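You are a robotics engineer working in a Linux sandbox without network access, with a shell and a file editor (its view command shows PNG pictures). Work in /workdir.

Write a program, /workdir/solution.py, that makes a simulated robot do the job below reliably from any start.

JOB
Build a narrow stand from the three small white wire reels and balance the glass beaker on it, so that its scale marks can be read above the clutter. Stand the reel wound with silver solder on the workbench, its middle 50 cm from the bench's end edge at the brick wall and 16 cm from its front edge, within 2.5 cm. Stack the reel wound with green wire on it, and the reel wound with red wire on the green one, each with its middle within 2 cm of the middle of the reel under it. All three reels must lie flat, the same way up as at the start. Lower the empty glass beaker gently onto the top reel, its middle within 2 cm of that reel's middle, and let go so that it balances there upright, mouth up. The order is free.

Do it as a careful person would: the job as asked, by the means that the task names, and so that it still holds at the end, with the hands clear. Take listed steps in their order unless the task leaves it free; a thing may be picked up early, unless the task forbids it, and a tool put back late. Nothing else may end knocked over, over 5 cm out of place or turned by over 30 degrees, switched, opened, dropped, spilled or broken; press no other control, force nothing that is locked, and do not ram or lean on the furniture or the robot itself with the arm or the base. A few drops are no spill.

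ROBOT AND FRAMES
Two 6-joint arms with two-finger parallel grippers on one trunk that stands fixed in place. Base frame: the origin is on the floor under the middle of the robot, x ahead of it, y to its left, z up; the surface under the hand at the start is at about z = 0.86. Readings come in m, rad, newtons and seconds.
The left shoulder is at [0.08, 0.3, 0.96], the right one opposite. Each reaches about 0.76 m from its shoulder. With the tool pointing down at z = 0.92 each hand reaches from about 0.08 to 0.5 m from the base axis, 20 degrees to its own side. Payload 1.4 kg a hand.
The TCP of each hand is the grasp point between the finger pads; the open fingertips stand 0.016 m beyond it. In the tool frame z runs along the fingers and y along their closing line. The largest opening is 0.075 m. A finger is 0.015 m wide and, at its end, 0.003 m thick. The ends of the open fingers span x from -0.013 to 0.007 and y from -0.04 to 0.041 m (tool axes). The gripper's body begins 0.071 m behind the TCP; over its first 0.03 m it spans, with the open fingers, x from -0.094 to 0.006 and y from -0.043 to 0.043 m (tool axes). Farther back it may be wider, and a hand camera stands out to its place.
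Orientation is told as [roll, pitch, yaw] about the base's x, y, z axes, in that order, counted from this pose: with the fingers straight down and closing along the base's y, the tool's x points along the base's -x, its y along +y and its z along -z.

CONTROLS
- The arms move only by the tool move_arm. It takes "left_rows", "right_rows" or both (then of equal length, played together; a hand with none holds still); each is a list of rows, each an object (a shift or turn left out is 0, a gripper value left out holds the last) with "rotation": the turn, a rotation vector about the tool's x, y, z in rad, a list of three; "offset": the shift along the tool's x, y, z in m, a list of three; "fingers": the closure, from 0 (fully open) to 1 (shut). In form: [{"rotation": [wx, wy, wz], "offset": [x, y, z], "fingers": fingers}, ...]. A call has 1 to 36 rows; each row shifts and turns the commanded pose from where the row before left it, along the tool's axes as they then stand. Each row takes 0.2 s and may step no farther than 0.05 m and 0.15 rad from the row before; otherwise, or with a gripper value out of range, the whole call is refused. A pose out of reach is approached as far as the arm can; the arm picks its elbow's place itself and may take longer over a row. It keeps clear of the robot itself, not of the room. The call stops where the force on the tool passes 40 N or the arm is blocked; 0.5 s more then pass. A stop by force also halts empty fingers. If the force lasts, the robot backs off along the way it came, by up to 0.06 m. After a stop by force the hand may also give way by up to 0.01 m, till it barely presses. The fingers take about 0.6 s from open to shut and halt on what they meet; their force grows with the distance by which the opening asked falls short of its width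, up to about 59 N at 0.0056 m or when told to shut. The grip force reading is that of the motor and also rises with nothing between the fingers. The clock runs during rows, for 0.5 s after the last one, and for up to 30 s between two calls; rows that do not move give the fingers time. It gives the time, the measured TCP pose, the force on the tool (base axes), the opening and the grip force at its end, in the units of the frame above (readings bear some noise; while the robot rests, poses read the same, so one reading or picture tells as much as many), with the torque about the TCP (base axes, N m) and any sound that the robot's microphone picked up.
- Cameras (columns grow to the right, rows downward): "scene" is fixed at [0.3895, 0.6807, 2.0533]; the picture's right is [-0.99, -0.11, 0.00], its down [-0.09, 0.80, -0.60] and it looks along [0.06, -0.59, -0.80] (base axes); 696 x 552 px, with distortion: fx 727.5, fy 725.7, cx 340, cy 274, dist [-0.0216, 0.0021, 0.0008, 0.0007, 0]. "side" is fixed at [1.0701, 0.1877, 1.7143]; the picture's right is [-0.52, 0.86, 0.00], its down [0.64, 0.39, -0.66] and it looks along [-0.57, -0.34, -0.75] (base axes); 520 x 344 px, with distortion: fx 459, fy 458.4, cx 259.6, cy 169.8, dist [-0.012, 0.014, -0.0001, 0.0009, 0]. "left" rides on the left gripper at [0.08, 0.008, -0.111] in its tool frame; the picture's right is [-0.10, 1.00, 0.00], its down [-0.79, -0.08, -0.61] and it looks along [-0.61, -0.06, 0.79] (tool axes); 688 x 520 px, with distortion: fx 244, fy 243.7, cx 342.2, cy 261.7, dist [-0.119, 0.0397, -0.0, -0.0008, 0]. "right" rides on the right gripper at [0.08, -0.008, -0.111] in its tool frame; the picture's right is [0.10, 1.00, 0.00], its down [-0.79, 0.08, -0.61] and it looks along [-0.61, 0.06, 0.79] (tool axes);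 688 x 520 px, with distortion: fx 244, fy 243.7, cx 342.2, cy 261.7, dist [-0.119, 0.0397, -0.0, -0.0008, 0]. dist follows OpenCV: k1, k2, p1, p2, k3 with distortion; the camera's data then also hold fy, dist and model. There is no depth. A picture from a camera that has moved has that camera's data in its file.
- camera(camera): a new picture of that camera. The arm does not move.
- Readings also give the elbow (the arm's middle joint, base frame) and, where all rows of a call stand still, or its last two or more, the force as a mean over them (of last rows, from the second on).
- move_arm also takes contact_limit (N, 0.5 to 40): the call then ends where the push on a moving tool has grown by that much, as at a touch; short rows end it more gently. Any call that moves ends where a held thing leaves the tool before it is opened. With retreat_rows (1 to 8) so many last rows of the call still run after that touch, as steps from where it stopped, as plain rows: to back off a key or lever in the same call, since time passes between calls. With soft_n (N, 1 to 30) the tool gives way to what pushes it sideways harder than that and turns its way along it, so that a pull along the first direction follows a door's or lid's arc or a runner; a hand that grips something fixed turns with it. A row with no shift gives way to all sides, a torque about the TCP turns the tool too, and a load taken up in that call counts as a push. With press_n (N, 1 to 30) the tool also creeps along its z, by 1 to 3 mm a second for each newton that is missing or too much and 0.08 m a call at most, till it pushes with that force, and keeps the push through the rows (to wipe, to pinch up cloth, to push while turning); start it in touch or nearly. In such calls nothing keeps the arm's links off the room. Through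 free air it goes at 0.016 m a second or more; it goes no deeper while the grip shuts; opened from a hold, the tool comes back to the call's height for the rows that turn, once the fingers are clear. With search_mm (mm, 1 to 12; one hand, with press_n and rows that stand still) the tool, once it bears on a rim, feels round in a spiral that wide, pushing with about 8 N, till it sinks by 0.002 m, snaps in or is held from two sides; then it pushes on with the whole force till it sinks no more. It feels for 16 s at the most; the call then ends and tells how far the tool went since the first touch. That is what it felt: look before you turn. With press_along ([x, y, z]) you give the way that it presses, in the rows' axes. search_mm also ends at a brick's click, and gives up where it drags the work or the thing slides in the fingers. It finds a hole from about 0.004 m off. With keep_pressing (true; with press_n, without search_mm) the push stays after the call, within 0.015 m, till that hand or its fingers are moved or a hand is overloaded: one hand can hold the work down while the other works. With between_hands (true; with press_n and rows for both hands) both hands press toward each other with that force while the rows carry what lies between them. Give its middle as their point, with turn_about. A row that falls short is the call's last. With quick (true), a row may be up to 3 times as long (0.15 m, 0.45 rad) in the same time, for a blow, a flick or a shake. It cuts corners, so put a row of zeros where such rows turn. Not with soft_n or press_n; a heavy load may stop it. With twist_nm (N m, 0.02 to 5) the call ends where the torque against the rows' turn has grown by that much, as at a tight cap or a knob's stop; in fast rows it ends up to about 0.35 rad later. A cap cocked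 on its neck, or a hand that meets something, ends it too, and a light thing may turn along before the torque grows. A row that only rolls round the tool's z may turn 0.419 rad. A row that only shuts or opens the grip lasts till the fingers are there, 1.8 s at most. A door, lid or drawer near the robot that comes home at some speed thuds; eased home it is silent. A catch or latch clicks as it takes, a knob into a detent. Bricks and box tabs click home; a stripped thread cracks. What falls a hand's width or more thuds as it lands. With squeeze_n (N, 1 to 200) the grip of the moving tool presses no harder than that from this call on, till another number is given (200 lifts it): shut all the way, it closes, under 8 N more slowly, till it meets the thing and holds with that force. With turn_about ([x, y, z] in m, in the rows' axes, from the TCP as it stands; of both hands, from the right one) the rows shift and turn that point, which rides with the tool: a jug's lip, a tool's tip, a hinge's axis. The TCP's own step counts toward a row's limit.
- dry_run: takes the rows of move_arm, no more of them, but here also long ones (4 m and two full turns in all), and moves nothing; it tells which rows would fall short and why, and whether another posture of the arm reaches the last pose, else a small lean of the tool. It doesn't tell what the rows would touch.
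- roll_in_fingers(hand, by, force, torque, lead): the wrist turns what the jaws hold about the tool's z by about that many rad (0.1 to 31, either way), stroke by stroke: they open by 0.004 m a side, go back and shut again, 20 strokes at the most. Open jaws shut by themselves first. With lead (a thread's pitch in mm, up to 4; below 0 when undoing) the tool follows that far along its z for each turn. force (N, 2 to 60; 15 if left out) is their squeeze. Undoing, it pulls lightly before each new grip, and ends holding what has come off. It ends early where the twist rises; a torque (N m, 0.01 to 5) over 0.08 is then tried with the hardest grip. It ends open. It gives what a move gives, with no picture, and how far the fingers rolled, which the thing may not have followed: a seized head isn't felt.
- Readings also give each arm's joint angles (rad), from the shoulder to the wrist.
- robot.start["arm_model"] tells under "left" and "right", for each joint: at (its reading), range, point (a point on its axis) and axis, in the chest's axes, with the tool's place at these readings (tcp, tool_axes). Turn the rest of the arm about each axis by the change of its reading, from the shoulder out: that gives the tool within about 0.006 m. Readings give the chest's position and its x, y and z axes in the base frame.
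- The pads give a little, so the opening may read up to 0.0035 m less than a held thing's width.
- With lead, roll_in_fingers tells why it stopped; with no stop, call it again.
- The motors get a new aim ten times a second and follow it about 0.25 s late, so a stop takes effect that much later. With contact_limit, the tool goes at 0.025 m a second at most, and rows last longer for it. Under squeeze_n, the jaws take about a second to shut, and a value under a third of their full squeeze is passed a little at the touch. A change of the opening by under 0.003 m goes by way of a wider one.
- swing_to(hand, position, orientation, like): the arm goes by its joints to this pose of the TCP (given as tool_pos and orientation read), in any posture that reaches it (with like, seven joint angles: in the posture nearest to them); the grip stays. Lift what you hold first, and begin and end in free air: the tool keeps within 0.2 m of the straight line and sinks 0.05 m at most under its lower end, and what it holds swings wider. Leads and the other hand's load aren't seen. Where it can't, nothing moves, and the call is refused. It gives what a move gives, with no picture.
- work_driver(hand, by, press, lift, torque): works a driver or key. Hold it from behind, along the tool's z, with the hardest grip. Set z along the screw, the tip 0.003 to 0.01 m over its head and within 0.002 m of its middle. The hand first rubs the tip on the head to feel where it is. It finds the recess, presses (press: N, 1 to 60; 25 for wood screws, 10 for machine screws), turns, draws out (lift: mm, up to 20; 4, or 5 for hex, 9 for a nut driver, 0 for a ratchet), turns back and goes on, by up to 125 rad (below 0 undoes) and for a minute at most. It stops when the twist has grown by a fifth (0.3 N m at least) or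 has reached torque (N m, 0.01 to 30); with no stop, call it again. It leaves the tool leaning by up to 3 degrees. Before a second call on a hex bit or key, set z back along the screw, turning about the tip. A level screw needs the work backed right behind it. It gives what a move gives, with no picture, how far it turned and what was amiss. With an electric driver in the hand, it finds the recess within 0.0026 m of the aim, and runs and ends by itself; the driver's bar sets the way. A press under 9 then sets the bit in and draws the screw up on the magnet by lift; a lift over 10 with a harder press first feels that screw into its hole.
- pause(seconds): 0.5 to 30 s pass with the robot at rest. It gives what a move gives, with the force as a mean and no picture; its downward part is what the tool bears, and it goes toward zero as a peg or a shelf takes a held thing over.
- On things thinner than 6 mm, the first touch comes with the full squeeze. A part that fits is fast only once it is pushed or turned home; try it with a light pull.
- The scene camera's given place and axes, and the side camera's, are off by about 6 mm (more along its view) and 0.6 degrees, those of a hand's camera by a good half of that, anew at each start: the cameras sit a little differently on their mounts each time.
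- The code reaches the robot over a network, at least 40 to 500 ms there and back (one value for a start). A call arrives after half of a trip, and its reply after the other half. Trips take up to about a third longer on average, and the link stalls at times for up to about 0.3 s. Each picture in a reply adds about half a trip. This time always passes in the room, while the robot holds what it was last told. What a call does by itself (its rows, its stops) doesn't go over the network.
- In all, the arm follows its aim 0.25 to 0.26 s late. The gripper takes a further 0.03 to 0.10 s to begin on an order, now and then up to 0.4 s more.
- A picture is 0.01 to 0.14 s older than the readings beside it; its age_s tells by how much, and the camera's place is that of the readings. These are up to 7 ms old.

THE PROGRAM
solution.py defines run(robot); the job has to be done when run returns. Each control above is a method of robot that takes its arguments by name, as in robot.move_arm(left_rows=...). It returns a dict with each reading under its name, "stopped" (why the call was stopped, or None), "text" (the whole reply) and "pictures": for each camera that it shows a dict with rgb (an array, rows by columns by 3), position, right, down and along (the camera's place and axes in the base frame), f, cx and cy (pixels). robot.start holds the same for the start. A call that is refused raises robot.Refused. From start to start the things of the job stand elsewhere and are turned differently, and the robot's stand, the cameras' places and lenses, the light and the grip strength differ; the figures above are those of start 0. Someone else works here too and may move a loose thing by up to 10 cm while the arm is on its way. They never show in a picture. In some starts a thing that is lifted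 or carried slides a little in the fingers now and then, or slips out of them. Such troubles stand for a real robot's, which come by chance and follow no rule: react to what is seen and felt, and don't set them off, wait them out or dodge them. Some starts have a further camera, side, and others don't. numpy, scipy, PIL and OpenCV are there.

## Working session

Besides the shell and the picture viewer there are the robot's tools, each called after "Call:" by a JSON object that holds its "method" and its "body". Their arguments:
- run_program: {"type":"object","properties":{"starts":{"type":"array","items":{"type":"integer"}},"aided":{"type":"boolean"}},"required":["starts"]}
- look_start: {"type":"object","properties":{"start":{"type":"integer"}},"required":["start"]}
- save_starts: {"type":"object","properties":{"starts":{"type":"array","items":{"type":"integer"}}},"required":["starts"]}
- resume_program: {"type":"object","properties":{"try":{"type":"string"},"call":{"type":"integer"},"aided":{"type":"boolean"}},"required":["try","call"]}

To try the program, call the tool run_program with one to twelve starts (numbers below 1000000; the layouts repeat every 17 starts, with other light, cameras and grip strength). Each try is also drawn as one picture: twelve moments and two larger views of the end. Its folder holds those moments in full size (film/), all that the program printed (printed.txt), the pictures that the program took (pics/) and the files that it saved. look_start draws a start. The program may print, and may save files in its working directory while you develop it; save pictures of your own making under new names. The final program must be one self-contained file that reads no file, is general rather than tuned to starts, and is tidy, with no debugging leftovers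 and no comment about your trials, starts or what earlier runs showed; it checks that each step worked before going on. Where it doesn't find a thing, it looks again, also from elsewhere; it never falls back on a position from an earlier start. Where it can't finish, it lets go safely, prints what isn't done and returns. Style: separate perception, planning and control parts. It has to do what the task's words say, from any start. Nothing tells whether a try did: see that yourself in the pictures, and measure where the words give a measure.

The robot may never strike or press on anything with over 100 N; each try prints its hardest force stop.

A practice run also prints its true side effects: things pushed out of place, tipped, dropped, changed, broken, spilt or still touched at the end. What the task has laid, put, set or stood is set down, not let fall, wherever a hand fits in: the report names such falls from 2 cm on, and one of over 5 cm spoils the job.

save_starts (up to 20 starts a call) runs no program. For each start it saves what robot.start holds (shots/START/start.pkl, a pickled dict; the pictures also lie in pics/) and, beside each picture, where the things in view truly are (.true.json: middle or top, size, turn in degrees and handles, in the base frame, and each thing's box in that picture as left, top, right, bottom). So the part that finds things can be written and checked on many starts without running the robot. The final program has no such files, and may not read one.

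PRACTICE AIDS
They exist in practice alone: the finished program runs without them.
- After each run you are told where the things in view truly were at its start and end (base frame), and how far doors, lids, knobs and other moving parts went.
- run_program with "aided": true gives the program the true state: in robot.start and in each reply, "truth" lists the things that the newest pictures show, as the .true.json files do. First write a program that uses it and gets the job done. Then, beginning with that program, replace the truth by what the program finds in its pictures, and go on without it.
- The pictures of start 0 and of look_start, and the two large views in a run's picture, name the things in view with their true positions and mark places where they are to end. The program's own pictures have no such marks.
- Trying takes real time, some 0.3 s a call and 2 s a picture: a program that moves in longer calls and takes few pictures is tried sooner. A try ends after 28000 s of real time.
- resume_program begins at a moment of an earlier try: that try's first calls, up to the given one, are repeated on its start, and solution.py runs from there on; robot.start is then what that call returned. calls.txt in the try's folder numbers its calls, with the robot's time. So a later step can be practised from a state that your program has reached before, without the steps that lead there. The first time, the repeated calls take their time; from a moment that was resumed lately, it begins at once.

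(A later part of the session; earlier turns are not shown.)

```bash
cd /workdir && cat src/20_reach.py src/21_routes.py; cat t_touch.py t_dip.py sm.sh lg.sh ed.py
```

```text
# --------------------------------------------------------------------------------------------
# Planning
# --------------------------------------------------------------------------------------------

ARM_BASES = {"left": np.array([0.06, 0.3, 0.96]), "right": np.array([0.06, -0.3, 0.96])}
SHOULDER, UPPER_ARM, FOREARM, WRIST_LINK = 0.02, 0.264, 0.252, 0.074
WRIST_IN_TOOL = np.array([-0.0437, 0.0, -0.1655])
EASY_SPAN, LONGEST_SPAN, SHARPEST_WRIST, SAG = 0.507, 0.516, 1.74, 0.035
FLATTEST_LEAN = np.radians(75)
SKEWS = np.radians(np.arange(-45, 46, 15))

# Balls (x, y, z in the tool frame, radius) that enclose the open fingers, the body and the camera.
GRIPPER = np.array([(x, side * y, z, radius) for side in (-1, 1) for x, y, z, radius in [
    (-0.003, 0.040, 0.008, 0.007), (-0.012, 0.046, -0.025, 0.014), (-0.012, 0.048, -0.06, 0.018),
    (-0.055, 0.048, -0.06, 0.018), (-0.02, 0.02, -0.095, 0.028), (-0.068, 0.02, -0.095, 0.03),
    (-0.044, 0.01, -0.16, 0.045), (0.04, 0.005, -0.125, 0.02), (0.088, 0.012, -0.122, 0.018)]])


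def heading_of(side, position, skew=0.0):
    """The way in which the arm points to a place, turned by a skew."""
    offset = position - ARM_BASES[side]
    return np.arctan2(offset[..., 1], offset[..., 0]) + skew


def forward(heading):
    return np.stack([np.cos(heading), np.sin(heading), np.zeros_like(heading)], -1)


def tool_axes(heading, lean):
    """Axes (in columns) of a tool that leans toward a heading and closes along a level line."""
    ahead, lean = forward(heading), np.asarray(lean)[..., None]
    along, across = np.broadcast_arrays(np.sin(lean) * ahead - np.cos(lean) * UP, np.cross(UP, ahead))
    return np.stack([np.cross(across, along), across, along], -1)


def span(side, position, axes):
    """The distance from shoulder to wrist that a pose takes, sag allowed for; inf if out of reach."""
    spans = []
    for lift in (0.0, SAG):
        wrist = position + lift * UP + axes @ WRIST_IN_TOOL - ARM_BASES[side]
        outward = unit(wrist * [1, 1, 0])
        pitch = np.arctan2(axes[..., 2, 2], (axes[..., 2] * outward).sum(-1))
        out = (wrist * outward).sum(-1) - SHOULDER - WRIST_LINK * np.cos(pitch)
        up = wrist[..., 2] - WRIST_LINK * np.sin(pitch)
        length = np.hypot(out, up)
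        corner = (length ** 2 + FOREARM ** 2 - UPPER_ARM ** 2) / (2 * length * FOREARM)
        bend = np.arctan2(up, out) - np.arccos(np.clip(corner, -1, 1)) - pitch
        spans.append(np.where((length < LONGEST_SPAN) & (bend < SHARPEST_WRIST), length, np.inf))
    return np.maximum(*spans)


def easy_pose(side, position, heading, lean, back_cost=100.0):
    """The pose in free air that the arm reaches with the least change of lean and step back."""
    backs, changes = mesh(np.arange(0, 0.3, 0.01), np.radians(np.arange(-30, 61, 2))).reshape(-1, 2).T
    places, axes = position - backs[:, None] * forward(heading), tool_axes(heading, lean + changes)
    reached = (span(side, places, axes) < EASY_SPAN) & (lean + changes < FLATTEST_LEAN)
    if not reached.any():
        raise Failure(f"the {side} hand does not reach {position.round(2)}")
    best = np.where(reached, back_cost * backs + changes ** 2, np.inf).argmin()
    return places[best], axes[best]


@dataclass(frozen=True)
class Grasp:
    """Which hand takes a thing across its middle, and how far the tool leans."""
    thing: Thing
    side: str
    lean: float

    @classmethod
    def all_for(cls, thing):
        leans = (26, 33, 40, 46, 51, 55) if thing.is_reel else (46, 52, 58, 63, 68, 74)
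        return [cls(thing, side, np.radians(lean)) for side in ARM_BASES for lean in leans]

    @property
    def overlean(self):
        """By how much the tool lies flatter than is comfortable, to reach farther."""
        return max(self.lean - np.radians(46 if self.thing.is_reel else 68), 0)

    @property
    def height(self):
        """Of the TCP over the foot; it keeps fingertips and camera off the bench."""
        usual = 0.021 if self.thing.is_reel else 0.058 + 0.03 * (self.lean - np.pi / 4)
        return usual + 0.055 * self.overlean

    @property
    def approach(self):
        """The stops on the way in, as (back, up) from the grasp pose."""
        if self.thing.is_reel:
            return (0.03, 0.085), (0.005, 0.035), (0.0, 0.0)
        return (0.06, 0.045), (0.055, 0.0), (0.03, 0.0), (0.0, 0.0)

    @property
    def awkwardness(self):
        return 2 * (self.lean - np.radians(37 if self.thing.is_reel else 54)) ** 2 + 25 * self.overlean

    def pose(self, foot, skew, back=0.0, up=0.0):
        heading = heading_of(self.side, foot, skew)
        return foot + (self.height + up) * UP - back * forward(heading), tool_axes(heading, self.lean)


CARRY_GAP, STACK_GAP, STAND_OFF = 0.02, 0.028, 0.05
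STACK_ZONE = 0.115
GRID_STEP = 0.02
CLUTTER_HEIGHT, VICE_HEIGHT = 0.03, 0.13
ROOM = 0.12
EXTRA_CARRY = 1.5


def is_raised(foot):
    return foot[..., 2] > BENCH_Z + 0.01


def plan_distance(mask):
    """The distance to the border of a mask of the plan, negative inside it."""
    if not mask.any():
        return np.ones(mask.shape)
    return (ndimage.distance_transform_edt(~mask) - ndimage.distance_transform_edt(mask)) * PLAN_STEP


def plan_lookup(field, points):
    cells = np.round((points[..., :2] - [PLAN_X[0], PLAN_Y[0]]) / PLAN_STEP).astype(int)
    return field[tuple(np.moveaxis(np.clip(cells, 0, np.array(field.shape) - 1), -1, 0))]


def closeness(gaps, room):
    """0 for gaps that leave enough room, 1 at a touch, and more for an overlap."""
    return np.maximum(1 - gaps / room, 0)


class Surroundings:
    """What the hand and its load have to keep clear of, and the carries that have failed."""

    def __init__(self, bench, taken, vice):
        self.bench, self.setbacks = bench, []
        on_top = bench.margin(mesh(PLAN_X, PLAN_Y)) > 0.03
        self.to_clutter, self.to_vice = plan_distance(taken & on_top), plan_distance(vice)

    def crowding(self, feet, centres, radii=0.0, width=0.0):
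        """The cost for balls (or level discs of a width) along the last axis; inf if they hit."""
        def gap(distance, top):
            beside, over = distance - width, centres[..., 2] - top
            gaps = np.where((beside > 0) & (over > 0), np.hypot(beside, over), np.maximum(beside, over))
            return (gaps - radii).min(axis=-1)

        things = np.min([gap(np.linalg.norm(centres[..., :2] - foot[:2], axis=-1) - thing.radius,
                             foot[2] + thing.height) for thing, foot in feet.items()], axis=0) - 0.004
        vice = gap(plan_lookup(self.to_vice, centres), BENCH_Z + VICE_HEIGHT)
        clutter = gap(plan_lookup(self.to_clutter, centres), BENCH_Z + CLUTTER_HEIGHT)
        cost = 12 * closeness(things, 0.036) ** 3 + 12 * closeness(vice, 0.05) + 3 * closeness(clutter, 0.02)
        return np.where(things > 0, cost, np.inf)

    def hand_cost(self, feet, side, position, axes):
        centres = position[..., None, :] + GRIPPER[:, :3] @ np.swapaxes(axes, -1, -2)
        stretch = np.maximum(span(side, position, axes) - 0.48, 0) / (EASY_SPAN - 0.48)
        return self.crowding(feet, centres, GRIPPER[:, 3]) + 3 * stretch ** 2 + stretch ** 8

    def load_cost(self, feet, thing, foot):
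        margin = self.bench.margin(foot[..., :2]) - thing.radius
        return self.crowding(feet, foot[..., None, :], width=thing.radius) + 8 * ramp(margin, 0.07, 0)

    def is_bare(self, places):
        """Whether a thing could be set down at places without meeting clutter or the bench's edge."""
        return (plan_lookup(self.to_clutter, places) > 0.045) & (self.bench.margin(places[..., :2]) > 0.07)

    def stop_cost(self, feet, grasp, foot):
        """For each skew, the cost of taking or leaving the thing at a place (or many places)."""
        foot = foot[..., None, :]
        costs = [self.hand_cost(feet, grasp.side, *grasp.pose(foot, SKEWS, *stop))
                 for stop in grasp.approach[1:]]
        cost = np.max(costs, axis=0) + self.load_cost(feet, grasp.thing, foot + CARRY_GAP * UP)
        awkwardness = grasp.awkwardness / 2 + 30 * grasp.overlean * is_raised(foot)
        return 0.1 * cost + 0.4 * SKEWS ** 2 + awkwardness + self.distrust(grasp, foot)

    def distrust(self, grasp, foot):
        """For each skew, a cost for taking a thing much as it has been taken in vain at that place."""
        return sum(np.exp(-((SKEWS - failed.way[0].skew) / 0.35) ** 2 - ((grasp.lean - failed.grasp.lean) / 0.25) ** 2)
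                   * (np.linalg.norm(foot - failed.start, axis=-1) < 0.015)
                   for failed in self.setbacks if (failed.grasp.thing, failed.grasp.side) == (grasp.thing, grasp.side))


@dataclass
class Waypoint:
    """A place of the carried thing's foot; `haven` tells that it may be set down right below."""
    place: np.ndarray
    skew: float
    haven: bool = False


@dataclass
class Carry:
    """A grasp and the way between two resting places."""
    grasp: Grasp
    start: np.ndarray
    way: list
    end: np.ndarray
    cost: float


def above(foot):
    """Where a carried thing passes over a resting place."""
    return foot + (STACK_GAP if is_raised(foot) else CARRY_GAP) * UP


def arrival(grasp, foot):
    """Where a way ends; the beaker halts short of the stack, for the camera to see the top reel."""
    short = STAND_OFF if grasp.thing is BEAKER and is_raised(foot) else 0.0
    return above(foot) - short * forward(heading_of(grasp.side, foot))


def legs_of(way):
    """The way cut into short legs that are either level or plumb."""
    legs = [[way[0]], []]
    for here, there in zip(way, way[1:]):
        rise = there.place[2] - here.place[2]
        if rise > 0.003:
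            legs += [[Waypoint(here.place + rise * UP, here.skew)], [there]]
        elif rise < -0.003:
            legs += [[Waypoint(there.place - rise * UP, there.skew)], [there], []]
        elif len(legs[-1]) < 4:
            legs[-1].append(there)
        else:
            legs.append([there])
    return [leg for leg in legs if leg]


class Roadmap:
    """The ways over the bench for one grasp: just clear of the top, higher only by the stack."""

    def __init__(self, surroundings, feet, grasp, places, raised):
        self.surroundings, self.feet, self.grasp = surroundings, feet, grasp
        self.places = places + CARRY_GAP * UP
        for foot in raised:
            near = np.linalg.norm(places[..., :2] - foot[:2], axis=-1) < STACK_ZONE
            self.places[near, 2] = np.maximum(self.places[near, 2], above(foot)[2])
        held = self.places[..., None, :]
        self.cost = (1 + 20 * (held[..., 2] - BENCH_Z - CARRY_GAP) + 0.5 * SKEWS ** 2
                     + surroundings.load_cost(feet, grasp.thing, held)
                     + surroundings.hand_cost(feet, grasp.side, *grasp.pose(held, SKEWS)))
        self.nodes = np.arange(self.cost.size).reshape(self.cost.shape)
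        self.graph = self.links()

    def links(self):
        cells = np.argwhere(np.isfinite(self.cost))
        starts, ends, costs = [], [], []
        for step in ((1, 0, 0), (0, 1, 0), (1, 1, 0), (1, -1, 0), (0, 0, 1)):
            inside = cells[np.all((cells + step >= 0) & (cells + step < self.cost.shape), axis=1)]
            here, there = tuple(inside.T), tuple((inside + step).T)
            starts.append(self.nodes[here])
            ends.append(self.nodes[there])
            costs.append(np.linalg.norm(step) * GRID_STEP * (self.cost[here] + self.cost[there]) / 2)
        starts, ends, costs = map(np.concatenate, (starts, ends, costs))
        free = np.isfinite(costs)
        return sparse.csr_matrix((costs[free], (starts[free], ends[free])), (self.cost.size,) * 2)

    def nodes_at(self, foot):
        distance = np.linalg.norm(self.places[..., :2] - foot[:2], axis=-1)
        return self.nodes[np.unravel_index(distance.argmin(), distance.shape)]

    def flood(self, foot):
        """From a stop at a place: each node's cost and, for each first skew, its predecessors."""
        costs, before = dijkstra(self.graph, False, self.nodes_at(foot), return_predecessors=True)
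        return costs + self.surroundings.stop_cost(self.feet, self.grasp, foot)[:, None], before

    def costs_to_bench(self, foot):
        """The cost of a carry between a place and each place of the bench."""
        return (self.flood(foot)[0].min(axis=0).reshape(self.cost.shape) + self.bench_stops).min(-1)

    @cached_property
    def bench_stops(self):
        return self.surroundings.stop_cost(self.feet, self.grasp, on_bench(self.places))

    def carry(self, start, end):
        costs, before = self.flood(start)
        last = self.nodes_at(arrival(self.grasp, end))
        costs = costs[:, last] + self.surroundings.stop_cost(self.feet, self.grasp, end)
        first, final = np.unravel_index(costs.argmin(), costs.shape)
        way, node = [Waypoint(arrival(self.grasp, end), SKEWS[final])], before[first, last[final]]
        while node >= 0:
            *cell, skew = np.unravel_index(node, self.cost.shape)
            place = self.places[tuple(cell)]
            haven = self.cost.flat[node] < 1.4 and self.surroundings.is_bare(place)
            way.append(Waypoint(place, SKEWS[skew], haven))
            node = before[first, node]
        way.append(Waypoint(start + CARRY_GAP * UP, SKEWS[first], haven=True))
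        return Carry(self.grasp, start, way[::-1], end, costs.min())


class Planner:
    """Plans the next carry of a thing on its way to a place."""

    def __init__(self, surroundings, feet, thing, end):
        self.surroundings, self.start, self.end = surroundings, feet[thing], end
        self.others = {other: foot for other, foot in feet.items() if other is not thing}
        self.places = on_bench(mesh(np.arange(0.3, 0.8, GRID_STEP), np.arange(-0.54, 0.44, GRID_STEP))
                               + self.start[:2] % GRID_STEP)
        self.maps = [Roadmap(surroundings, self.others, grasp, self.places, (self.start, end))
                     for grasp in Grasp.all_for(thing)]

    def carry_to(self, end):
        return min((road.carry(self.start, end) for road in self.maps), key=lambda carry: carry.cost)

    def by_way_of_bench(self, avoided=()):
        """The first leg to the best place to change grasp or hand, and the cost of both legs."""
        costs = sum(np.min([road.costs_to_bench(foot) for road in self.maps], axis=0)
                    for foot in (self.start, self.end))
        costs += 2 * ~self.surroundings.is_bare(self.places)
        nearest = np.min([np.linalg.norm(self.places[..., :2] - foot[:2], axis=-1)
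                          for foot in (self.start, self.end, *self.others.values(), *avoided)], axis=0)
        costs += 40 * np.maximum(ROOM - nearest, 0)
        return self.carry_to(self.places[np.unravel_index(costs.argmin(), costs.shape)]), costs.min()

    def onward(self):
        """The whole way if one grasp does well, else the first of two legs; and the full cost."""
        carry = self.carry_to(self.end)
        if carry.cost > EXTRA_CARRY:
            leg, both = self.by_way_of_bench()
            if both + EXTRA_CARRY < carry.cost:
                return leg, both + EXTRA_CARRY
        return carry, carry.cost


def plan_aside(surroundings, feet, thing, avoided=()):
    """A carry of a thing to a free place on the bench."""
    return Planner(surroundings, feet, thing, feet[thing]).by_way_of_bench(avoided)[0]


def plan_carry(surroundings, feet, thing, end, movable):
    """The next carry toward getting a thing to a place; it may first take another out of the way."""
    carry, cost = Planner(surroundings, feet, thing, end).onward()
    for blocker in movable:
        if cost > 2 * EXTRA_CARRY:
            leg = plan_aside(surroundings, feet, blocker, np.linspace(feet[thing], end, 12))
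            _, after = Planner(surroundings, {**feet, blocker: leg.end}, thing, end).onward()
            if leg.cost + EXTRA_CARRY + after < cost:
                carry, cost = leg, leg.cost + EXTRA_CARRY + after
    return carry


import glob,re,sys,numpy as np
R=[]
for r in sorted(sum((glob.glob(g) for g in sys.argv[1:]),[])):
    td=0
    for l in open(r+'/log.txt'):
        m=re.search(r'fit (\w+) .* z (\S+) tilt (\d+) H',l)
        if m: th,z,tilt=m[1],float(m[2]),int(m[3]); zr=None
        if '>convey' in l: lu=False
        if '>line_up' in l: lu=True
        if '>put_back' in l: lu=None
        m=re.search(r'^\[(\d+) .*mv \w \d+ (\[.*?\]) lead (\[.*?\]) (\[.*?\]) F (\[.*?\])',l)
        if m:
            cur=(eval(m[2]),eval(m[3]),eval(m[5]),int(m[1]))
            if td==1: seq.append(cur)
            if td==2:
                td=0
                if lu is not None:
                    gap=z-({'gre':28,'red':56,'bea':84}[th] if lu else 0)
                    low=min(seq,key=lambda c:c[0][2]+c[1][2])
                    R.append((r[5:],seq[0][3],th,lu,gap,gap-(seq[0][0][2]-low[0][2]),low[1][2],seq[-1][0][2]-low[0][2],cur[0][2]-seq[-1][0][2],np.hypot(*(np.array(seq[-1][0])-seq[0][0])[:2]),np.hypot(*(np.array(cur[0])-seq[-1][0])[:2]),len(seq)))
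        if '>touch_down' in l: td=1; seq=[cur]
        if '>withdraw' in l and td: td=2
for name,sel in (('bench',lambda x:not x[3]),('reel',lambda x:x[3] and x[2]!='bea'),('beaker',lambda x:x[3] and x[2]=='bea')):
    A=np.array([x[4:] for x in R if sel(x)]); print(name,len(A))
    for k,n in enumerate('gap left lead_at_low relief_rise open_rise drift open_drift steps'.split()): print('  ',n,np.percentile(A[:,k],[0,10,50,90,100]).round(1))
    print('   release',np.sort(A[:,1]+A[:,3]).round(0)[::-1][:12])
import glob,re,sys,numpy as np
R=[];G=[]
for r in sorted(sum((glob.glob(g) for g in sys.argv[1:]),[])):
    if '013_start108' in r: continue
    mode=None
    for l in open(r+'/log.txt'):
        if '>convey' in l: mode='c'; zs=[]; first=True; prev=0
        if '>line_up' in l: mode='l'
        if '>touch_down' in l and mode=='l': G.append((th,ez-sz,np.hypot(*(e-se)[:2])))
        if '>touch_down' in l or '>put_back' in l: mode=None
        if not mode: continue
        m=re.search(r'^\[(\d+) .*mv \w \d+ (\[.*?\])',l)
        if m: zs.append(eval(m[2])[2]); n=int(m[1])
        m=re.search(r'fit (\w+) .* err (\[.*?\]) z (\S+) tilt (\d+) (H?)$',l)
        if m and not m[5]: se=np.array(eval(m[2])); sz=se[2]
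        if m and m[5]:
            th,z=m[1],float(m[3]); e=np.array(eval(m[2])); ez=e[2]
            if zs and not first and (abs(z-prev)<20 or mode=='l'):
                top={'sol':0,'gre':28,'red':56,'bea':84}[th]
                high=z>top+4 and top and (z>38 or mode=='l')
                R.append((th=='bea',mode if high else 'low',z-zs[-1]+min(zs)-(top if high else 0),r[5:],n))
            zs=[]; first=False; prev=z
for b in (False,True):
    for mode in ('low','c','l'):
        A=np.array([x[2] for x in R if x[:2]==(b,mode)]); print('beaker' if b else 'reel',mode,len(A),np.percentile(A,[0,2,10,50]).round(0))
    A=np.array([x[1:] for x in G if (x[0]=='bea')==b]); print(' gap est - true',np.percentile(A[:,0],[0,10,50,90,100]).round(1),'xy',np.percentile(A[:,1],[50,90,100]).round(1))
#!/bin/bash
for r in "$@"; do echo "== $r"; grep -E "PLAN|PRINT|REPLY|Traceback" $r/log.txt | sed -e 's/, /,/g' -e 's/\.[0-9]\([],]\)/\1/g' | cut -c1-130; grep MAP $r/log.txt | tail -1 | sed -e 's/, /,/g'; done
#!/bin/bash
# lg.sh run first last [extra grep -v]
grep -v "twist" runs/$1/log.txt | awk -v a=$2 -v b=$3 '{n=substr($1,2)+0} n>=a && n<=b' | sed -e 's/, /,/g' -e 's/\.0\([],]\)/\1/g' | cut -c1-150
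def sub(f,a,b):
    f='/workdir/'+f; s=open(f).read(); assert s.count(a)==1,(f,s.count(a),a); open(f,'w').write(s.replace(a,b))
def between(f,a,b,new):
    f='/workdir/'+f; s=open(f).read(); i=s.index(a); j=s.index(b,i) if b else len(s); open(f,'w').write(s[:i]+new+s[j:])
```

```bash
cd /workdir && python3 t_touch.py 'runs/017*' 'runs/013*'; ls runs | tail -15; grep -n ">touch_down" runs/017_start110/log.txt
```

```text
bench 33
   gap [12. 14. 19. 23. 29.]
   left [-2.4 -1.6 -0.8  0.4  8. ]
   lead_at_low [-14.   -9.1  -5.5  -2.1   3.7]
   relief_rise [-1.   0.   0.3  0.7  2.5]
   open_rise [-2.6 -1.3 -0.1  2.6  4.4]
   drift [0.5 0.9 2.  4.2 8.1]
   open_drift [0.1 0.3 1.2 3.2 3.7]
   steps [10.  11.  15.  18.8 20. ]
   release [10.  1.  1.  1.  1.  0.  0.  0.  0.  0.  0.  0.]
reel 41
   gap [ 6.  7. 10. 13. 14.]
   left [-1.7 -1.3 -0.7  0.4  5.4]
   lead_at_low [-10.2  -9.2  -7.1  -1.4  50.4]
   relief_rise [-0.6 -0.3  0.3  0.5 13.1]
   open_rise [-3.5 -1.7  0.   2.5 10. ]
   drift [0.6 0.8 2.3 3.6 4.6]
   open_drift [0.1 0.2 1.8 4.2 6.1]
   steps [ 6.  9. 13. 16. 17.]
   release [16. 13. 10.  9.  1.  0.  0. -0. -0. -0. -0. -0.]
beaker 19
   gap [ 6.   8.6 10.  14.2 15. ]
   left [-2.  -1.7 -0.7  2.8  6.4]
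   lead_at_low [-4.5 -3.9 -1.  10.3 17. ]
   relief_rise [-0.1  0.   0.3  7.7 11.4]
   open_rise [-3.2 -0.9  0.7  5.6  9.9]
   drift [0.1 0.4 1.6 2.5 3.2]
   open_drift [0.1 0.1 1.2 3.  3.3]
   steps [ 5.   8.6 12.  14.2 15. ]
   release [18. 13.  7.  6.  5.  3.  3.  2. -0. -1. -1. -1.]
013_start108
013_start109
014_start108
015_start108
016_start108
017_start100
017_start102
017_start108
017_start110
017_start111
017_start112
017_start113
017_start114
017_start115
017_start116
83:[50 82] >touch_down
162:[101 139] >touch_down
240:[149 192] >touch_down
338:[211 262] >touch_down
```

```bash
cd /workdir && cat src/10_view.py src/11_bench.py src/12_things.py src/13_fixed.py
```

```text
# --------------------------------------------------------------------------------------------
# Perception
# --------------------------------------------------------------------------------------------

def sample(image, pixels, outside=0.0):
    """Interpolated image values at an array of (column, row) places."""
    places = pixels.reshape(-1, 2).astype(np.float32)
    padded = np.zeros((-(-len(places) // 1024) * 1024, 2), np.float32)
    padded[:len(places)] = places
    values = cv2.remap(image, padded.reshape(-1, 1024, 2), None, cv2.INTER_LINEAR,
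                       borderValue=(outside,) * 4)
    values = values.reshape((len(padded),) + image.shape[2:])[:len(places)]
    return values.reshape(pixels.shape[:-1] + image.shape[2:])


def ramp(values, low, high):
    return np.clip((values - low) / (high - low), 0, 1).astype(np.float32)


def disc(size):
    return cv2.getStructuringElement(cv2.MORPH_ELLIPSE, (size, size))


class View:
    """A picture, its camera and the cues that are read from it."""

    def __init__(self, picture):
        self.rgb = np.asarray(picture["rgb"], np.float32)
        self.origin = np.array(picture["position"], float)
        axes = np.array([picture["right"], picture["down"], picture["along"]], float).T
        self.axes = Rotation.from_matrix(axes).as_matrix()
        self.focal = np.array([picture["f"], picture.get("fy", picture["f"])])
        self.centre = np.array([picture["cx"], picture["cy"]])
        self.distortion = np.array(picture.get("dist", np.zeros(5)), float)

    def correct(self, shift, rotation):
        """Shift and turn the camera from where it was said to be."""
        self.origin, self.axes = self.origin + shift, rotation @ self.axes
        return self

    def project(self, points):
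        return self.pixels((points - self.origin) @ self.axes)

    def pixels(self, local):
        """Pixels of points in the camera's axes; what lies behind it lands far outside."""
        depth = np.maximum(local[..., 2], 1e-3)
        x, y = np.clip(local[..., 0] / depth, -4, 4), np.clip(local[..., 1] / depth, -4, 4)
        k1, k2, p1, p2, k3 = self.distortion
        r2 = x * x + y * y
        gain = 1 + r2 * (k1 + r2 * (k2 + r2 * k3)) + 2 * (p1 * y + p2 * x)
        return np.stack([x * gain + p2 * r2, y * gain + p1 * r2], -1) * self.focal + self.centre

    def pixels_of(self, length, points):
        """How large a length appears at the distance of points."""
        return self.focal[0] * length / np.linalg.norm(points - self.origin, axis=-1)

    def shows(self, pixels, margin=1):
        size = np.array(self.rgb.shape[1::-1])
        return np.all((pixels >= margin) & (pixels <= size - 1 - margin), axis=-1)

    @cached_property
    def colour(self):
        """The picture scaled so that the white bench top is about (1, 1, 1)."""
        pixels = self.project(on_bench(mesh(np.arange(0.4, 0.8, 0.005),
                                            np.arange(-0.5, 0.4, 0.005))))
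        seen = sample(self.rgb, pixels)[self.shows(pixels)]
        if len(seen) < 100:
            seen = self.rgb.reshape(-1, 3)
        low, high = np.percentile(seen.min(axis=1), [55, 90])
        white = seen[(seen.min(axis=1) >= low) & (seen.min(axis=1) <= high)].mean(axis=0)
        return self.rgb / np.maximum(white, 1)

    @cached_property
    def grey(self):
        return cv2.GaussianBlur(cv2.cvtColor(self.colour, cv2.COLOR_RGB2GRAY), (0, 0), 0.6)

    @cached_property
    def darkness(self):
        """How much darker than its white surroundings each pixel is."""
        around = cv2.morphologyEx(self.grey, cv2.MORPH_CLOSE, np.ones((61, 61), np.uint8))
        return 1 - self.grey / np.maximum(around, 0.05)

    @cached_property
    def lines(self):
        """Thin dark lines, as glass shows them."""
        around = cv2.morphologyEx(self.grey, cv2.MORPH_CLOSE, disc(7))
        return ramp(1 - self.grey / np.maximum(around, 0.2), 0.03, 0.25) * ramp(around, 0.25, 0.4)

    @cached_property
    def grain(self):
        """The doubled angle of the edges' normals, as a vector that is short where they are faint."""
        dy, dx = np.gradient(np.log(self.grey + 0.2))
        squares = cv2.GaussianBlur(np.dstack([dx * dx - dy * dy, 2 * dx * dy, dx * dx + dy * dy]),
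                                   (0, 0), 0.8)
        return squares[..., :2] / (squares[..., 2:] + 1e-4)

    @cached_property
    def tint(self):
        """By how much red, green and blue each stand out over the other two."""
        colour = cv2.GaussianBlur(self.colour, (0, 0), 0.7)
        others = np.maximum(np.roll(colour, 1, axis=2), np.roll(colour, 2, axis=2))
        return (colour - others) / (colour.max(axis=2, keepdims=True) + 0.08)

    @cached_property
    def whiteness(self):
        colour = cv2.GaussianBlur(self.colour, (0, 0), 0.7)
        saturation = 1 - colour.min(axis=2) / np.maximum(colour.max(axis=2), 0.05)
        return ramp(self.grey, 0.3, 0.55) * ramp(saturation, 0.35, 0.18)


PLAN_STEP = 0.002
PLAN_X = np.arange(0.1, 1.1, PLAN_STEP)
PLAN_Y = np.arange(-1.0, 0.7, PLAN_STEP)


@dataclass
class Bench:
    """The bench top's front corner at the wall and the ways of its edges from there."""
    corner: np.ndarray
    inward: np.ndarray
    along: np.ndarray

    @property
    def goal(self):
        return on_bench(self.corner + FROM_FRONT_EDGE * self.inward + FROM_END_EDGE * self.along)

    def margin(self, xy):
        """How far inside the two edges points lie."""
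        return np.minimum((xy - self.corner) @ self.inward, (xy - self.corner) @ self.along)


def plan_of(view, image, height=0.0):
    """An image of the view, redrawn from above in a plane over the bench; NaN where unseen."""
    return sample(image, view.project(on_bench(mesh(PLAN_X, PLAN_Y), height)), outside=np.nan)


def border_points(grey, white, axis):
    """Places where, going up an axis of the plan, dark ground gives way to a wide white top."""
    def mean_over(image, first, last):
        return np.mean([np.roll(image, -k, axis) for k in range(first, last + 1)], axis=0)

    slope = np.nan_to_num(np.gradient(grey, axis=axis))
    steepest = slope >= ndimage.maximum_filter1d(slope, 9, axis=axis)
    step = mean_over(grey, -5, -2) < 0.72 * mean_over(grey, 2, 5)
    cells = np.argwhere(steepest & step & (mean_over(white, 2, 16) > 0.85))
    before, at, after = (np.roll(slope, k, axis)[tuple(cells.T)] for k in (1, 0, -1))
    cells = cells.astype(float)
    cells[:, axis] += 0.5 * (after - before) / np.maximum(2 * at - before - after, 1e-6)
    return cells * PLAN_STEP + [PLAN_X[0], PLAN_Y[0]]


def outer_edge(points, top, angles):
    """The points on the straight edge that has the most support and the least top beyond it."""
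    bins = np.arange(-1.5, 1.5, PLAN_STEP)
    best_score, best = 0.0, None
    for angle in angles:
        normal = np.array([np.cos(angle), np.sin(angle)])
        support = np.convolve(np.histogram(points @ normal, bins)[0], [0.7, 1, 0.7], "same")
        covered = np.cumsum(np.histogram(top @ normal, bins)[0])
        beyond = (np.roll(covered, 3) - np.roll(covered, 103)) / 100
        score = np.where(support >= 25, support - 1.5 * beyond, 0)
        if score.max() > best_score:
            offset = bins[score.argmax()] + PLAN_STEP / 2
            best_score, best = score.max(), points[np.abs(points @ normal - offset) < 0.003]
    return best


def line_way(points, like):
    way = np.linalg.svd(points - points.mean(axis=0), full_matrices=False)[2][0]
    return way * np.sign(way @ like)


def find_edges(view):
    """Points on the bench's front edge and on its end edge; None for an edge that isn't seen."""
    grey = plan_of(view, view.grey)
    white = np.nan_to_num(plan_of(view, view.whiteness)) * (grey > 0.58)
    labels, count = ndimage.label((white > 0.5) & (np.hypot(*np.gradient(grey)) < 0.03))
    bright = ndimage.mean(grey > 0.85, labels, np.arange(count + 1)) > 0.1
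    white *= ndimage.binary_dilation(bright[labels] & (labels > 0), iterations=4)
    top = mesh(PLAN_X, PLAN_Y)[white > 0.5]
    front = outer_edge(border_points(grey, white, 0), top[::4], np.radians(np.arange(-20, 20, 0.25)))
    if front is None:
        return None, None
    along = line_way(front, [0, 1])
    inward = np.array([along[1], -along[0]])
    edge = front.mean(axis=0) @ inward
    points = border_points(grey, white, 1)
    angles = np.arctan2(along[1], along[0]) + np.radians(np.arange(-2, 2.1, 0.25))
    end = outer_edge(points[points @ inward > edge], top[top @ inward > edge], angles)
    return front, end


def bench_from(front, end):
    along = line_way(front, [0, 1])
    inward = np.array([along[1], -along[0]])
    edge = front.mean(axis=0) @ inward
    weights = 1 / (0.1 + np.abs(end @ inward - edge - FROM_FRONT_EDGE)) ** 2
    return Bench(edge * inward + np.average(end @ along, weights=weights) * along, inward, along)


STEP, DARK_INSIDE, DARK_LINE, LINE = range(4)
LEAST_LIKENESS, LEAST_MATCH = 0.1, 0.45

# How freely a fit may move a thing toward the eye, across and up (m), and tilt it both ways (rad).
STANDING = (0.05, 0.05, 0.012, 0.03, 0.03)
LEVEL = (0.05, 0.05, 1e-4, 1e-3, 1e-3)
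HELD = (0.01, 1e-4, 0.01, 0.03, 0.01)
FROZEN = (1e-6,) * 5


@dataclass
class Sighting:
    """The middle of a thing's foot, its axis, and the share of its outline that was seen."""
    foot: np.ndarray
    axis: np.ndarray
    match: float


def facing(feet, axis, eye):
    """Frames (axes in rows) of round things: toward the eye, across, and up their axis."""
    toward = eye - feet
    toward = unit(toward - (toward @ axis)[..., None] * axis)
    return np.stack([toward, np.cross(axis, toward), np.broadcast_to(axis, toward.shape)], -2)


def ring(radius, height, degrees):
    radius, height, angle = np.broadcast_arrays(radius, height, np.radians(degrees))
    return np.stack([radius * np.cos(angle), radius * np.sin(angle), height], -1)


def likeness(view, thing, feet, axis):
    """How much the picture looks like the thing standing at each of many places (at most 1)."""
    frames = facing(feet, axis, view.origin)
    eye = np.einsum("nij,nj->ni", frames, view.origin - feet)
    to_camera = (frames @ view.axes).astype(np.float32)
    origins = ((feet - view.origin) @ view.axes).astype(np.float32)[:, None]

    def read(image, points, outside=0.0):
        return sample(image, view.pixels(points.astype(np.float32) @ to_camera + origins), outside)

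    around = np.arange(0, 360, 10.0)
    if not thing.is_reel:
        lines = cv2.GaussianBlur(cv2.dilate(view.lines, disc(3)), (0, 0), 1.0)
        graze = np.degrees(np.arccos(np.minimum(thing.radius / eye[:, :1], 1)))
        sides, heights = graze * np.repeat([-1, 1], 8), np.tile(np.linspace(0.01, 0.08, 8), 2)
        rim, wide, narrow = (read(lines, ring(thing.radius + grow, thing.height, around))
                             for grow in (0.001, 0.010, -0.008))
        wall, beside = (read(lines, ring(thing.radius + grow, heights, sides))
                        for grow in (0.0, 0.008))
        clear = ramp(read(view.darkness, ring(0.02, thing.height, around[::3])), 0.6, 0.35)
        return ((0.7 * (rim - 0.35 * (wide + narrow)).mean(1) + 0.3 * (wall - beside).mean(1))
                * (0.5 + 0.5 * clear.mean(1)))

    angles = np.linspace(-66, 66, 12)
    slope = np.maximum(eye[:, 2:] - thing.height, 0) / np.maximum(eye[:, :1] - thing.radius, 1e-3)
    across, toward = (WINDING_RADIUS * f(np.radians(angles)) for f in (np.sin, np.cos))
    eaves = np.sqrt(thing.radius ** 2 - across ** 2) - toward
    bare = np.maximum(thing.height - 2 * FLANGE - eaves * slope, 0)
    if thing is SOLDER:
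        wire = ramp(view.darkness, 0.15, 0.45) * ramp(view.tint[..., 0], 0.3, 0.15)
        wire *= ramp(view.tint[..., 1], 0.07, 0.02)
        weights = bare * (0.15 + np.abs(across) / WINDING_RADIUS)
    else:
        wire = ramp(view.tint[..., 0 if thing is RED else 1], 0.02, 0.2 if thing is RED else 0.12)
        wire *= ramp(view.darkness, 0.15, 0.4)
        weights = bare
    band = np.mean([read(wire, ring(WINDING_RADIUS, FLANGE + share * bare, angles))
                    for share in (0.25, 0.5, 0.75)], axis=0)
    band = (band * weights).sum(1) / np.maximum(weights.sum(1), 0.03)
    pale = view.whiteness * ramp(view.darkness, 0.45, 0.25) * (1 - wire)
    lid = np.concatenate([ring(0.021, thing.height, around[::2]),
                          ring(0.009, thing.height, around[::6])])
    skirt = np.concatenate([ring(0.028, 0.0, np.linspace(-80, 80, 9)),
                            ring(0.027, 0.012, [-85, 85]), ring(0.027, 0.006, [-85, 85])])
    inner, outer = (read(view.grey, ring(thing.radius + grow, thing.height, around[::2]))
                    for grow in (-0.003, 0.003))
    rim = ramp(np.abs(inner - outer) / np.maximum(inner, 0.3), 0.01, 0.07).mean(1)
    return (np.sqrt(band) * (0.4 + 0.6 * rim) * read(pale, lid).mean(1) ** 3
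            * (1 - read(wire, skirt, 0.5).mean(1)) ** 2)


def hidden_by(points, eye, radius, low, high):
    """Whether an upright solid cylinder stands between points and the eye."""
    rays = eye - points
    rise = np.where(np.abs(rays[:, 2]) < 1e-6, 1e-6, rays[:, 2])
    ends = np.clip(np.sort([(low - points[:, 2]) / rise, (high - points[:, 2]) / rise], 0), 0, 1)
    nearest = -(points[:, :2] * rays[:, :2]).sum(1) / (rays[:, :2] ** 2).sum(1)
    passing = points[:, :2] + np.clip(nearest, *ends)[:, None] * rays[:, :2]
    return (ends[1] > ends[0] + 1e-6) & (np.linalg.norm(passing, axis=1) < radius)


def outline(thing, eye, plain):
    """The visible outline in the thing's facing frame.

    A plain reel has its top in view; a plain beaker stands on the bench itself.
    It gives points, the outline's way at each, the kind of edge, a weight and the usual contrast.
    """
    def arc(radius, height, first, last, count, *edge):
        angles = np.linspace(first, last, count)
        return ring(radius, height, angles), ring(1.0, 0.0, angles + 90), *edge

    def sides(radius, low, high, count, *edge):
        sign = np.repeat([-1.0, 1.0], count)
        graze = np.degrees(np.arccos(min(radius / eye[0], 1)))
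        heights = np.tile(np.linspace(low, high, count), 2)
        return ring(radius, heights, sign * graze), sign[:, None] * UP, *edge

    def under_lid(piece):
        shown = ~hidden_by(piece[0], eye, thing.radius + 0.001, eaves, thing.height)
        return piece[0][shown], piece[1][shown], *piece[2:]

    eaves = thing.height - FLANGE
    if thing.is_reel:
        pieces = [arc(thing.radius, eaves, -42, 42, 18, STEP, 1.0, 0.2),
                  under_lid(sides(WINDING_RADIUS, 0.005, eaves - 0.003, 12, DARK_INSIDE, 1.0, 0.2)),
                  under_lid(arc(WINDING_RADIUS, FLANGE, -70, 70, 22, STEP, 1.0, 0.2)),
                  under_lid(arc(thing.radius, FLANGE / 4, -85, 85, 24, DARK_LINE, 0.4, 0.032))]
        if plain:
            pieces.append(arc(thing.radius, thing.height, 75, 285, 32, STEP, 0.4, 0.032))
    else:
        slope = (eye[2] - thing.height) / eye[0]
        rim = (DARK_LINE, 1.0, 0.08) if slope > 0.3 and plain else (LINE, 0.5, 0.1)
        base = (DARK_LINE, 0.6, 0.05) if slope > 0.05 or plain else (DARK_LINE, 1.8, 0.3)
        pieces = [arc(thing.radius + 0.0005, 0.094, 0, 354, 60, *rim),
                  sides(thing.radius, 0.006, 0.045, 18, DARK_INSIDE, 1.0, 0.06),
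                  sides(thing.radius, 0.048, 0.085, 12, STEP, 0.5, 0.06),
                  arc(thing.radius - 0.0015, 0.003, -70, 70, 24, *base)]
        if plain:
            pieces.append(arc(thing.radius - 0.0056, 0.0025, 70, 290, 28, DARK_INSIDE, 0.8, 0.06))
    points, ways, *edges = zip(*pieces)
    counts = [len(piece) for piece in points]
    return np.concatenate(points), np.concatenate(ways), *(np.repeat(edge, counts) for edge in edges)


def nearest_edges(view, pixels, normals, kinds, reach, length):
    """For outline pixels: how far along their normals the likeliest edge is, and how clear."""
    shifts = np.arange(-reach - 3, reach + 3.1, 0.25)
    lines = pixels[:, None] + shifts[:, None] * normals[:, None]
    sideways = (normals[:, ::-1] * [-1, 1])[:, None]
    profile = np.mean([sample(view.grey, lines + k * length * sideways, np.nan)
                       for k in (-1, -0.5, 0, 0.5, 1)], axis=0)
    level = np.maximum(ndimage.maximum_filter1d(np.nan_to_num(profile), 17, axis=1), 0.35)
    rise = (np.roll(profile, -5, 1) - np.roll(profile, 5, 1)) / level
    flanks = 1.5 * (np.array([np.roll(profile, -9, 1), np.roll(profile, 9, 1)]) - profile) / level
    dip, ridge = flanks.min(axis=0), -flanks.max(axis=0)
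    answer = np.nan_to_num(np.choose(kinds[:, None], [np.abs(rise), rise, dip, np.maximum(dip, ridge)]))
    peaks = (answer >= np.roll(answer, 1, 1)) & (answer >= np.roll(answer, -1, 1))
    clear = np.where(peaks & (np.abs(shifts) <= reach), np.maximum(answer, 0), 0)
    best = (np.sqrt(clear) * np.exp(-0.5 * (shifts / reach) ** 2)).argmax(axis=1)
    return shifts[best], clear[np.arange(len(best)), best]


def snap_outline(view, thing, foot, axis, loose, plain=True, nudge=(0.0, 0.0, 0.0)):
    """Draw the thing's outline onto the picture's edges, starting a nudge away from a pose."""
    frame = facing(foot, axis, view.origin)
    stiffness = np.array(loose) ** -2.0

    def pose(change):
        return foot + change[:3] @ frame, unit(axis + change[3:] @ frame[:2])

    def drawn(change, points):
        place, upward = pose(change)
        return view.project(place + points @ facing(place, upward, view.origin))

    change = np.append(frame @ nudge, [0.0, 0.0])
    size = view.pixels_of(thing.radius, foot + nudge)
    for share in (0.12, 0.09, 0.06, 0.04, 0.04):
        place, upward = pose(change)
        eye = facing(place, upward, view.origin) @ (view.origin - place)
        points, ways, kinds, weights, contrasts = outline(thing, eye, plain)
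        pixels = drawn(change, points)
        normals = unit(drawn(change, points + 1e-4 * ways) - pixels + 1e-9)[:, ::-1] * [-1, 1]
        shifts, clear = nearest_edges(view, pixels, normals, kinds, max(share * size, 2), size / 20)
        seen = ramp(clear / contrasts, 0.1 if thing.is_reel else 0.25, 1)
        slopes = np.stack([((drawn(change + step, points) - pixels) * normals).sum(1) / 1e-5
                           for step in np.eye(5) * 1e-5], axis=1)
        gaps = shifts
        for slack in (share * size, 1.0, 0.7, 0.7):
            trusted = slopes.T * weights * seen / (1 + (gaps / slack) ** 2)
            step = np.linalg.solve(trusted @ slopes + np.diag(stiffness),
                                   trusted @ shifts - stiffness * change)
            gaps = shifts - slopes @ step
        change = change + step
    weights = weights * np.where(view.shows(pixels, 4), 1, 0.3)
    match = np.average(seen * ramp(np.abs(gaps), 1.2 + size / 40, 0.4), weights=weights)
    return Sighting(*pose(change), float(match))


def alignment(view, thing, foot, axis, plain, shifts):
    """How well the picture's edges run along the outline, for each of many shifts of the thing."""
    frame = facing(foot, axis, view.origin)
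    points, ways, _, weights, _ = outline(thing, frame @ (view.origin - foot), plain)
    points = foot + points @ frame
    x, y = unit(view.project(points + 1e-4 * ways @ frame) - view.project(points) + 1e-9).T
    wanted = np.stack([y * y - x * x, -2 * x * y], -1) * weights[:, None] / weights.sum()
    local = np.float32((points - view.origin) @ view.axes) + np.float32(shifts @ view.axes)[:, None]
    return np.einsum("npk,pk->n", sample(view.grain, view.pixels(local)), wanted)


def peaks(scores, places, spacing, count):
    """The indices of the best scores whose places lie some way apart."""
    scores = scores.copy()
    for _ in range(count):
        best = scores.argmax()
        if np.isfinite(scores[best]):
            yield best
        scores[np.linalg.norm(places - places[best], axis=1) < spacing[best]] = -np.inf


def sight_shifts(view, foot, spread):
    """Shifts that fill a disc across the line of sight, at several depths."""
    ray = foot - view.origin
    across = unit(np.cross(ray, UP))
    step = 2.5 * np.linalg.norm(ray) / view.focal[0]
    shifts = scatter(spread, step=step) @ [across, np.cross(unit(ray), across), ray]
    scales = np.exp(np.linspace(-0.2, 0.2, 11))[:, None, None]
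    return (scales * (ray + shifts) - ray).reshape(-1, 3)


def fit_outline(view, thing, foot, axis, loose, shifts, plain=True):
    """The best fit of the thing's outline, from a pose and from the likeliest of many shifts."""
    def strain(shift):
        return 0.03 * (shift[..., 2] / loose[2]) ** 2 * (loose is STANDING)

    scores = alignment(view, thing, foot, axis, plain, shifts) - strain(shifts)
    sizes = view.pixels_of(thing.radius, foot + shifts)
    likeliest = peaks(scores, np.column_stack([view.project(foot + shifts), 2 * sizes]), 2 + sizes / 15, 8)
    return max((snap_outline(view, thing, foot, axis, loose, plain, start)
                for start in (np.zeros(3), *shifts[list(likeliest)])),
               key=lambda fit: (is_sighted(view, thing, fit), fit.match - strain(fit.foot - foot)))


def reel_by_winding(view, sighting):
    """Which reel the colour of a sighted reel's winding tells."""
    frame = facing(sighting.foot, sighting.axis, view.origin)
    points = ring(WINDING_RADIUS, np.linspace(0.003, 0.025, 23)[:, None], np.linspace(-60, 60, 21))
    points = points.reshape(-1, 3)
    bare = ~hidden_by(points, frame @ (view.origin - sighting.foot), REEL_RADIUS + 0.001,
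                      REEL_HEIGHT - FLANGE, REEL_HEIGHT)
    red, green, _ = bare @ sample(view.colour, view.project(sighting.foot + points @ frame))
    redness = (red - green) / max(red + green, 1e-6)
    return RED if redness > 0.13 else GREEN if redness < -0.04 else SOLDER


def is_sighted(view, thing, sighting):
    return sighting.match >= LEAST_MATCH and thing in (BEAKER, reel_by_winding(view, sighting))


def level_sighting(view, thing, foot):
    """The foot of a stacked thing whose height is known, or None."""
    sighting = fit_outline(view, thing, foot, UP, LEVEL, scatter(0.024, step=0.002), plain=False)
    return sighting.foot if is_sighted(view, thing, sighting) else None


def find_thing(view, thing, feet, loose, tries=4):
    """Scored sightings of the thing upright near the likeliest of many places, the best first."""
    level = feet[:, 2].mean()
    feet = feet[view.shows(view.project(feet + UP * thing.height), 5)]
    if not len(feet):
        return []
    scores = np.concatenate([likeness(view, thing, part, UP)
                             for part in np.array_split(feet, len(feet) // 8000 + 1)])
    scores[scores < LEAST_LIKENESS] = -np.inf
    found = []
    for best in peaks(scores, view.project(feet), view.pixels_of(thing.radius / 2, feet), tries):
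        ray = feet[best] - view.origin
        foot = view.origin + ray * (level - view.origin[2]) / ray[2]
        shifts = sight_shifts(view, foot, 0.014) if loose is STANDING else scatter(0.012, step=0.002)
        sighting = fit_outline(view, thing, foot, UP, loose, shifts)
        score = likeness(view, thing, sighting.foot[None], sighting.axis)[0]
        if score >= LEAST_LIKENESS and is_sighted(view, thing, sighting):
            found.append((score * sighting.match ** 2, sighting))
    return sorted(found, key=lambda pair: -pair[0])


def scatter(spread, lifts=(0.0,), step=0.003):
    """Shifts that fill a level disc, at each of some heights."""
    steps = step * np.arange(-int(spread / step), int(spread / step) + 1)
    shifts = mesh(steps, steps, np.array(lifts)).reshape(-1, 3)
    return shifts[np.hypot(shifts[:, 0], shifts[:, 1]) <= spread + 1e-6]


FINGERTIPS = np.array([[0.0033, -0.0394, 0.0155], [0.0033, 0.0386, 0.0155]])
FINGER_MIDDLES = np.array([[0.0, -0.043, -0.02], [0.0, 0.043, -0.02]])


def find_fingertip(grey, tip, middle):
    """The pixel of a dark finger's tip near where it should be; None unless it stands out."""
    pixels = mesh(np.arange(grey.shape[0]), np.arange(grey.shape[1]))[..., ::-1]
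    labels = ndimage.label(grey < 0.42)[0]
    votes = np.bincount(labels[np.linalg.norm(pixels - middle, axis=-1) < 12], minlength=2)
    finger = pixels[(labels == votes[1:].argmax() + 1) & (np.linalg.norm(pixels - tip, axis=-1) < 40)]
    if not len(finger):
        return None
    ahead = finger @ unit(tip - middle)
    found = finger[ahead > ahead.max() - 3].mean(axis=0)
    around = grey[np.linalg.norm(pixels - found, axis=-1) < 10]
    pointed = 0.12 < np.mean(around < 0.42) and np.mean(around < 0.6) < 0.41
    return found if pointed and np.linalg.norm(found - tip) < 22 else None


def lens_shift(view, grey, position, rotation):
    """How far a hand's camera sits from its given place (tool axes), by the open fingertips."""
    def drawn(points):
        return view.project(position + points @ rotation.T)

    tips = [find_fingertip(grey, *pair) for pair in zip(drawn(FINGERTIPS), drawn(FINGER_MIDDLES))]
    if any(tip is None for tip in tips):
        return None
    fit = least_squares(lambda shift: (drawn(FINGERTIPS - shift) - tips).ravel(), np.zeros(3))
    return fit.x if np.abs(fit.fun).max() < 2 else None


WORK_AREA = on_bench(mesh(np.arange(0.28, 0.82, 0.003), np.arange(-0.6, 0.46, 0.003))).reshape(-1, 3)


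class FixedCamera:
    """A camera of the room, whose given pose is refined by things that the hands have found."""

    def __init__(self, robot, name):
        self.robot, self.name = robot, name
        self.shift, self.rotation = np.zeros(3), np.eye(3)
        self.view = self.bench = None

    def refresh(self):
        picture = self.robot.camera(camera=self.name)["pictures"][self.name]
        self.view = View(picture).correct(self.shift, self.rotation)

    def candidates(self, thing):
        return find_thing(self.view, thing, WORK_AREA, LEVEL, tries=4)

    def spot(self, thing, foot, spread):
        """Where this camera sees a thing that stands near the given place, or None."""
        found = find_thing(self.view, thing, foot + scatter(spread), LEVEL, tries=2)
        return found[0][1].foot if found else None

    def register(self, feet):
        """Fit the camera's pose to the things' places and a square corner; find the bench."""
        front, end = find_edges(self.view)
        pairs = [(self.spot(thing, foot, 0.06), foot) for thing, foot in feet.items()]
        pairs = np.array([pair for pair in pairs if pair[0] is not None]).reshape(-1, 2, 3)

        def moved(change, points):
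            rays = (points - self.view.origin) @ turn(change[3:]).T
            origin = self.view.origin + change[:3]
            return (origin + rays * ((points[:, 2:] - origin[2]) / rays[:, 2:]))[:, :2]

        def misfit(change):
            errors = [change[:3] @ self.view.axes / [0.006, 0.006, 0.012], change[3:] / 0.0105,
                      np.arcsinh((moved(change, pairs[:, 0]) - pairs[:, 1, :2]).ravel() / 0.028) * 2]
            if end is not None:
                skew = (line_way(moved(change, on_bench(front)), [0, 1])
                        @ line_way(moved(change, on_bench(end)), [1, 0]))
                errors.append([skew / (0.001 + 0.0006 / np.ptp(end[:, 0]))])
            return np.concatenate(errors)

        change = least_squares(misfit, np.zeros(6), x_scale=0.01).x
        if end is not None:
            self.bench = bench_from(moved(change, on_bench(front)), moved(change, on_bench(end)))
        self.shift, self.rotation = self.shift + change[:3], turn(change[3:]) @ self.rotation
        self.view.correct(change[:3], turn(change[3:]))

    def clutter(self, feet):
        """Plan masks of what is not bare bench, the job's things aside, and of the blue vice."""
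        grey = np.nan_to_num(plan_of(self.view, self.view.grey))
        around = cv2.morphologyEx(grey, cv2.MORPH_CLOSE, np.ones((111, 111), np.uint8))
        taken = (grey < 0.72 * around) | ~(plan_of(self.view, self.view.whiteness) > 0.5)
        own = np.zeros(self.view.grey.shape, np.float32)
        for thing, foot in feet.items():
            hull = foot + ring(thing.radius + 0.014, [[0.0], [thing.height]], np.arange(0, 360, 20))
            pixels = self.view.project(hull.reshape(-1, 3)).astype(np.int32)
            cv2.fillConvexPoly(own, cv2.convexHull(pixels), 1.0)
        taken = ndimage.binary_opening(taken & ~(plan_of(self.view, own) > 0.5))
        blue = ndimage.binary_closing(ndimage.binary_opening(self.view.tint[..., 2] > 0.17), iterations=5)
        tall = np.all([plan_of(self.view, blue.astype(np.float32), z) > 0.5 for z in (0.01, 0.07)], axis=0)
        labels = ndimage.label(tall)[0]
        large = np.bincount(labels.ravel()) * PLAN_STEP ** 2 > 0.002
        return taken, large[labels] & (labels > 0)
```

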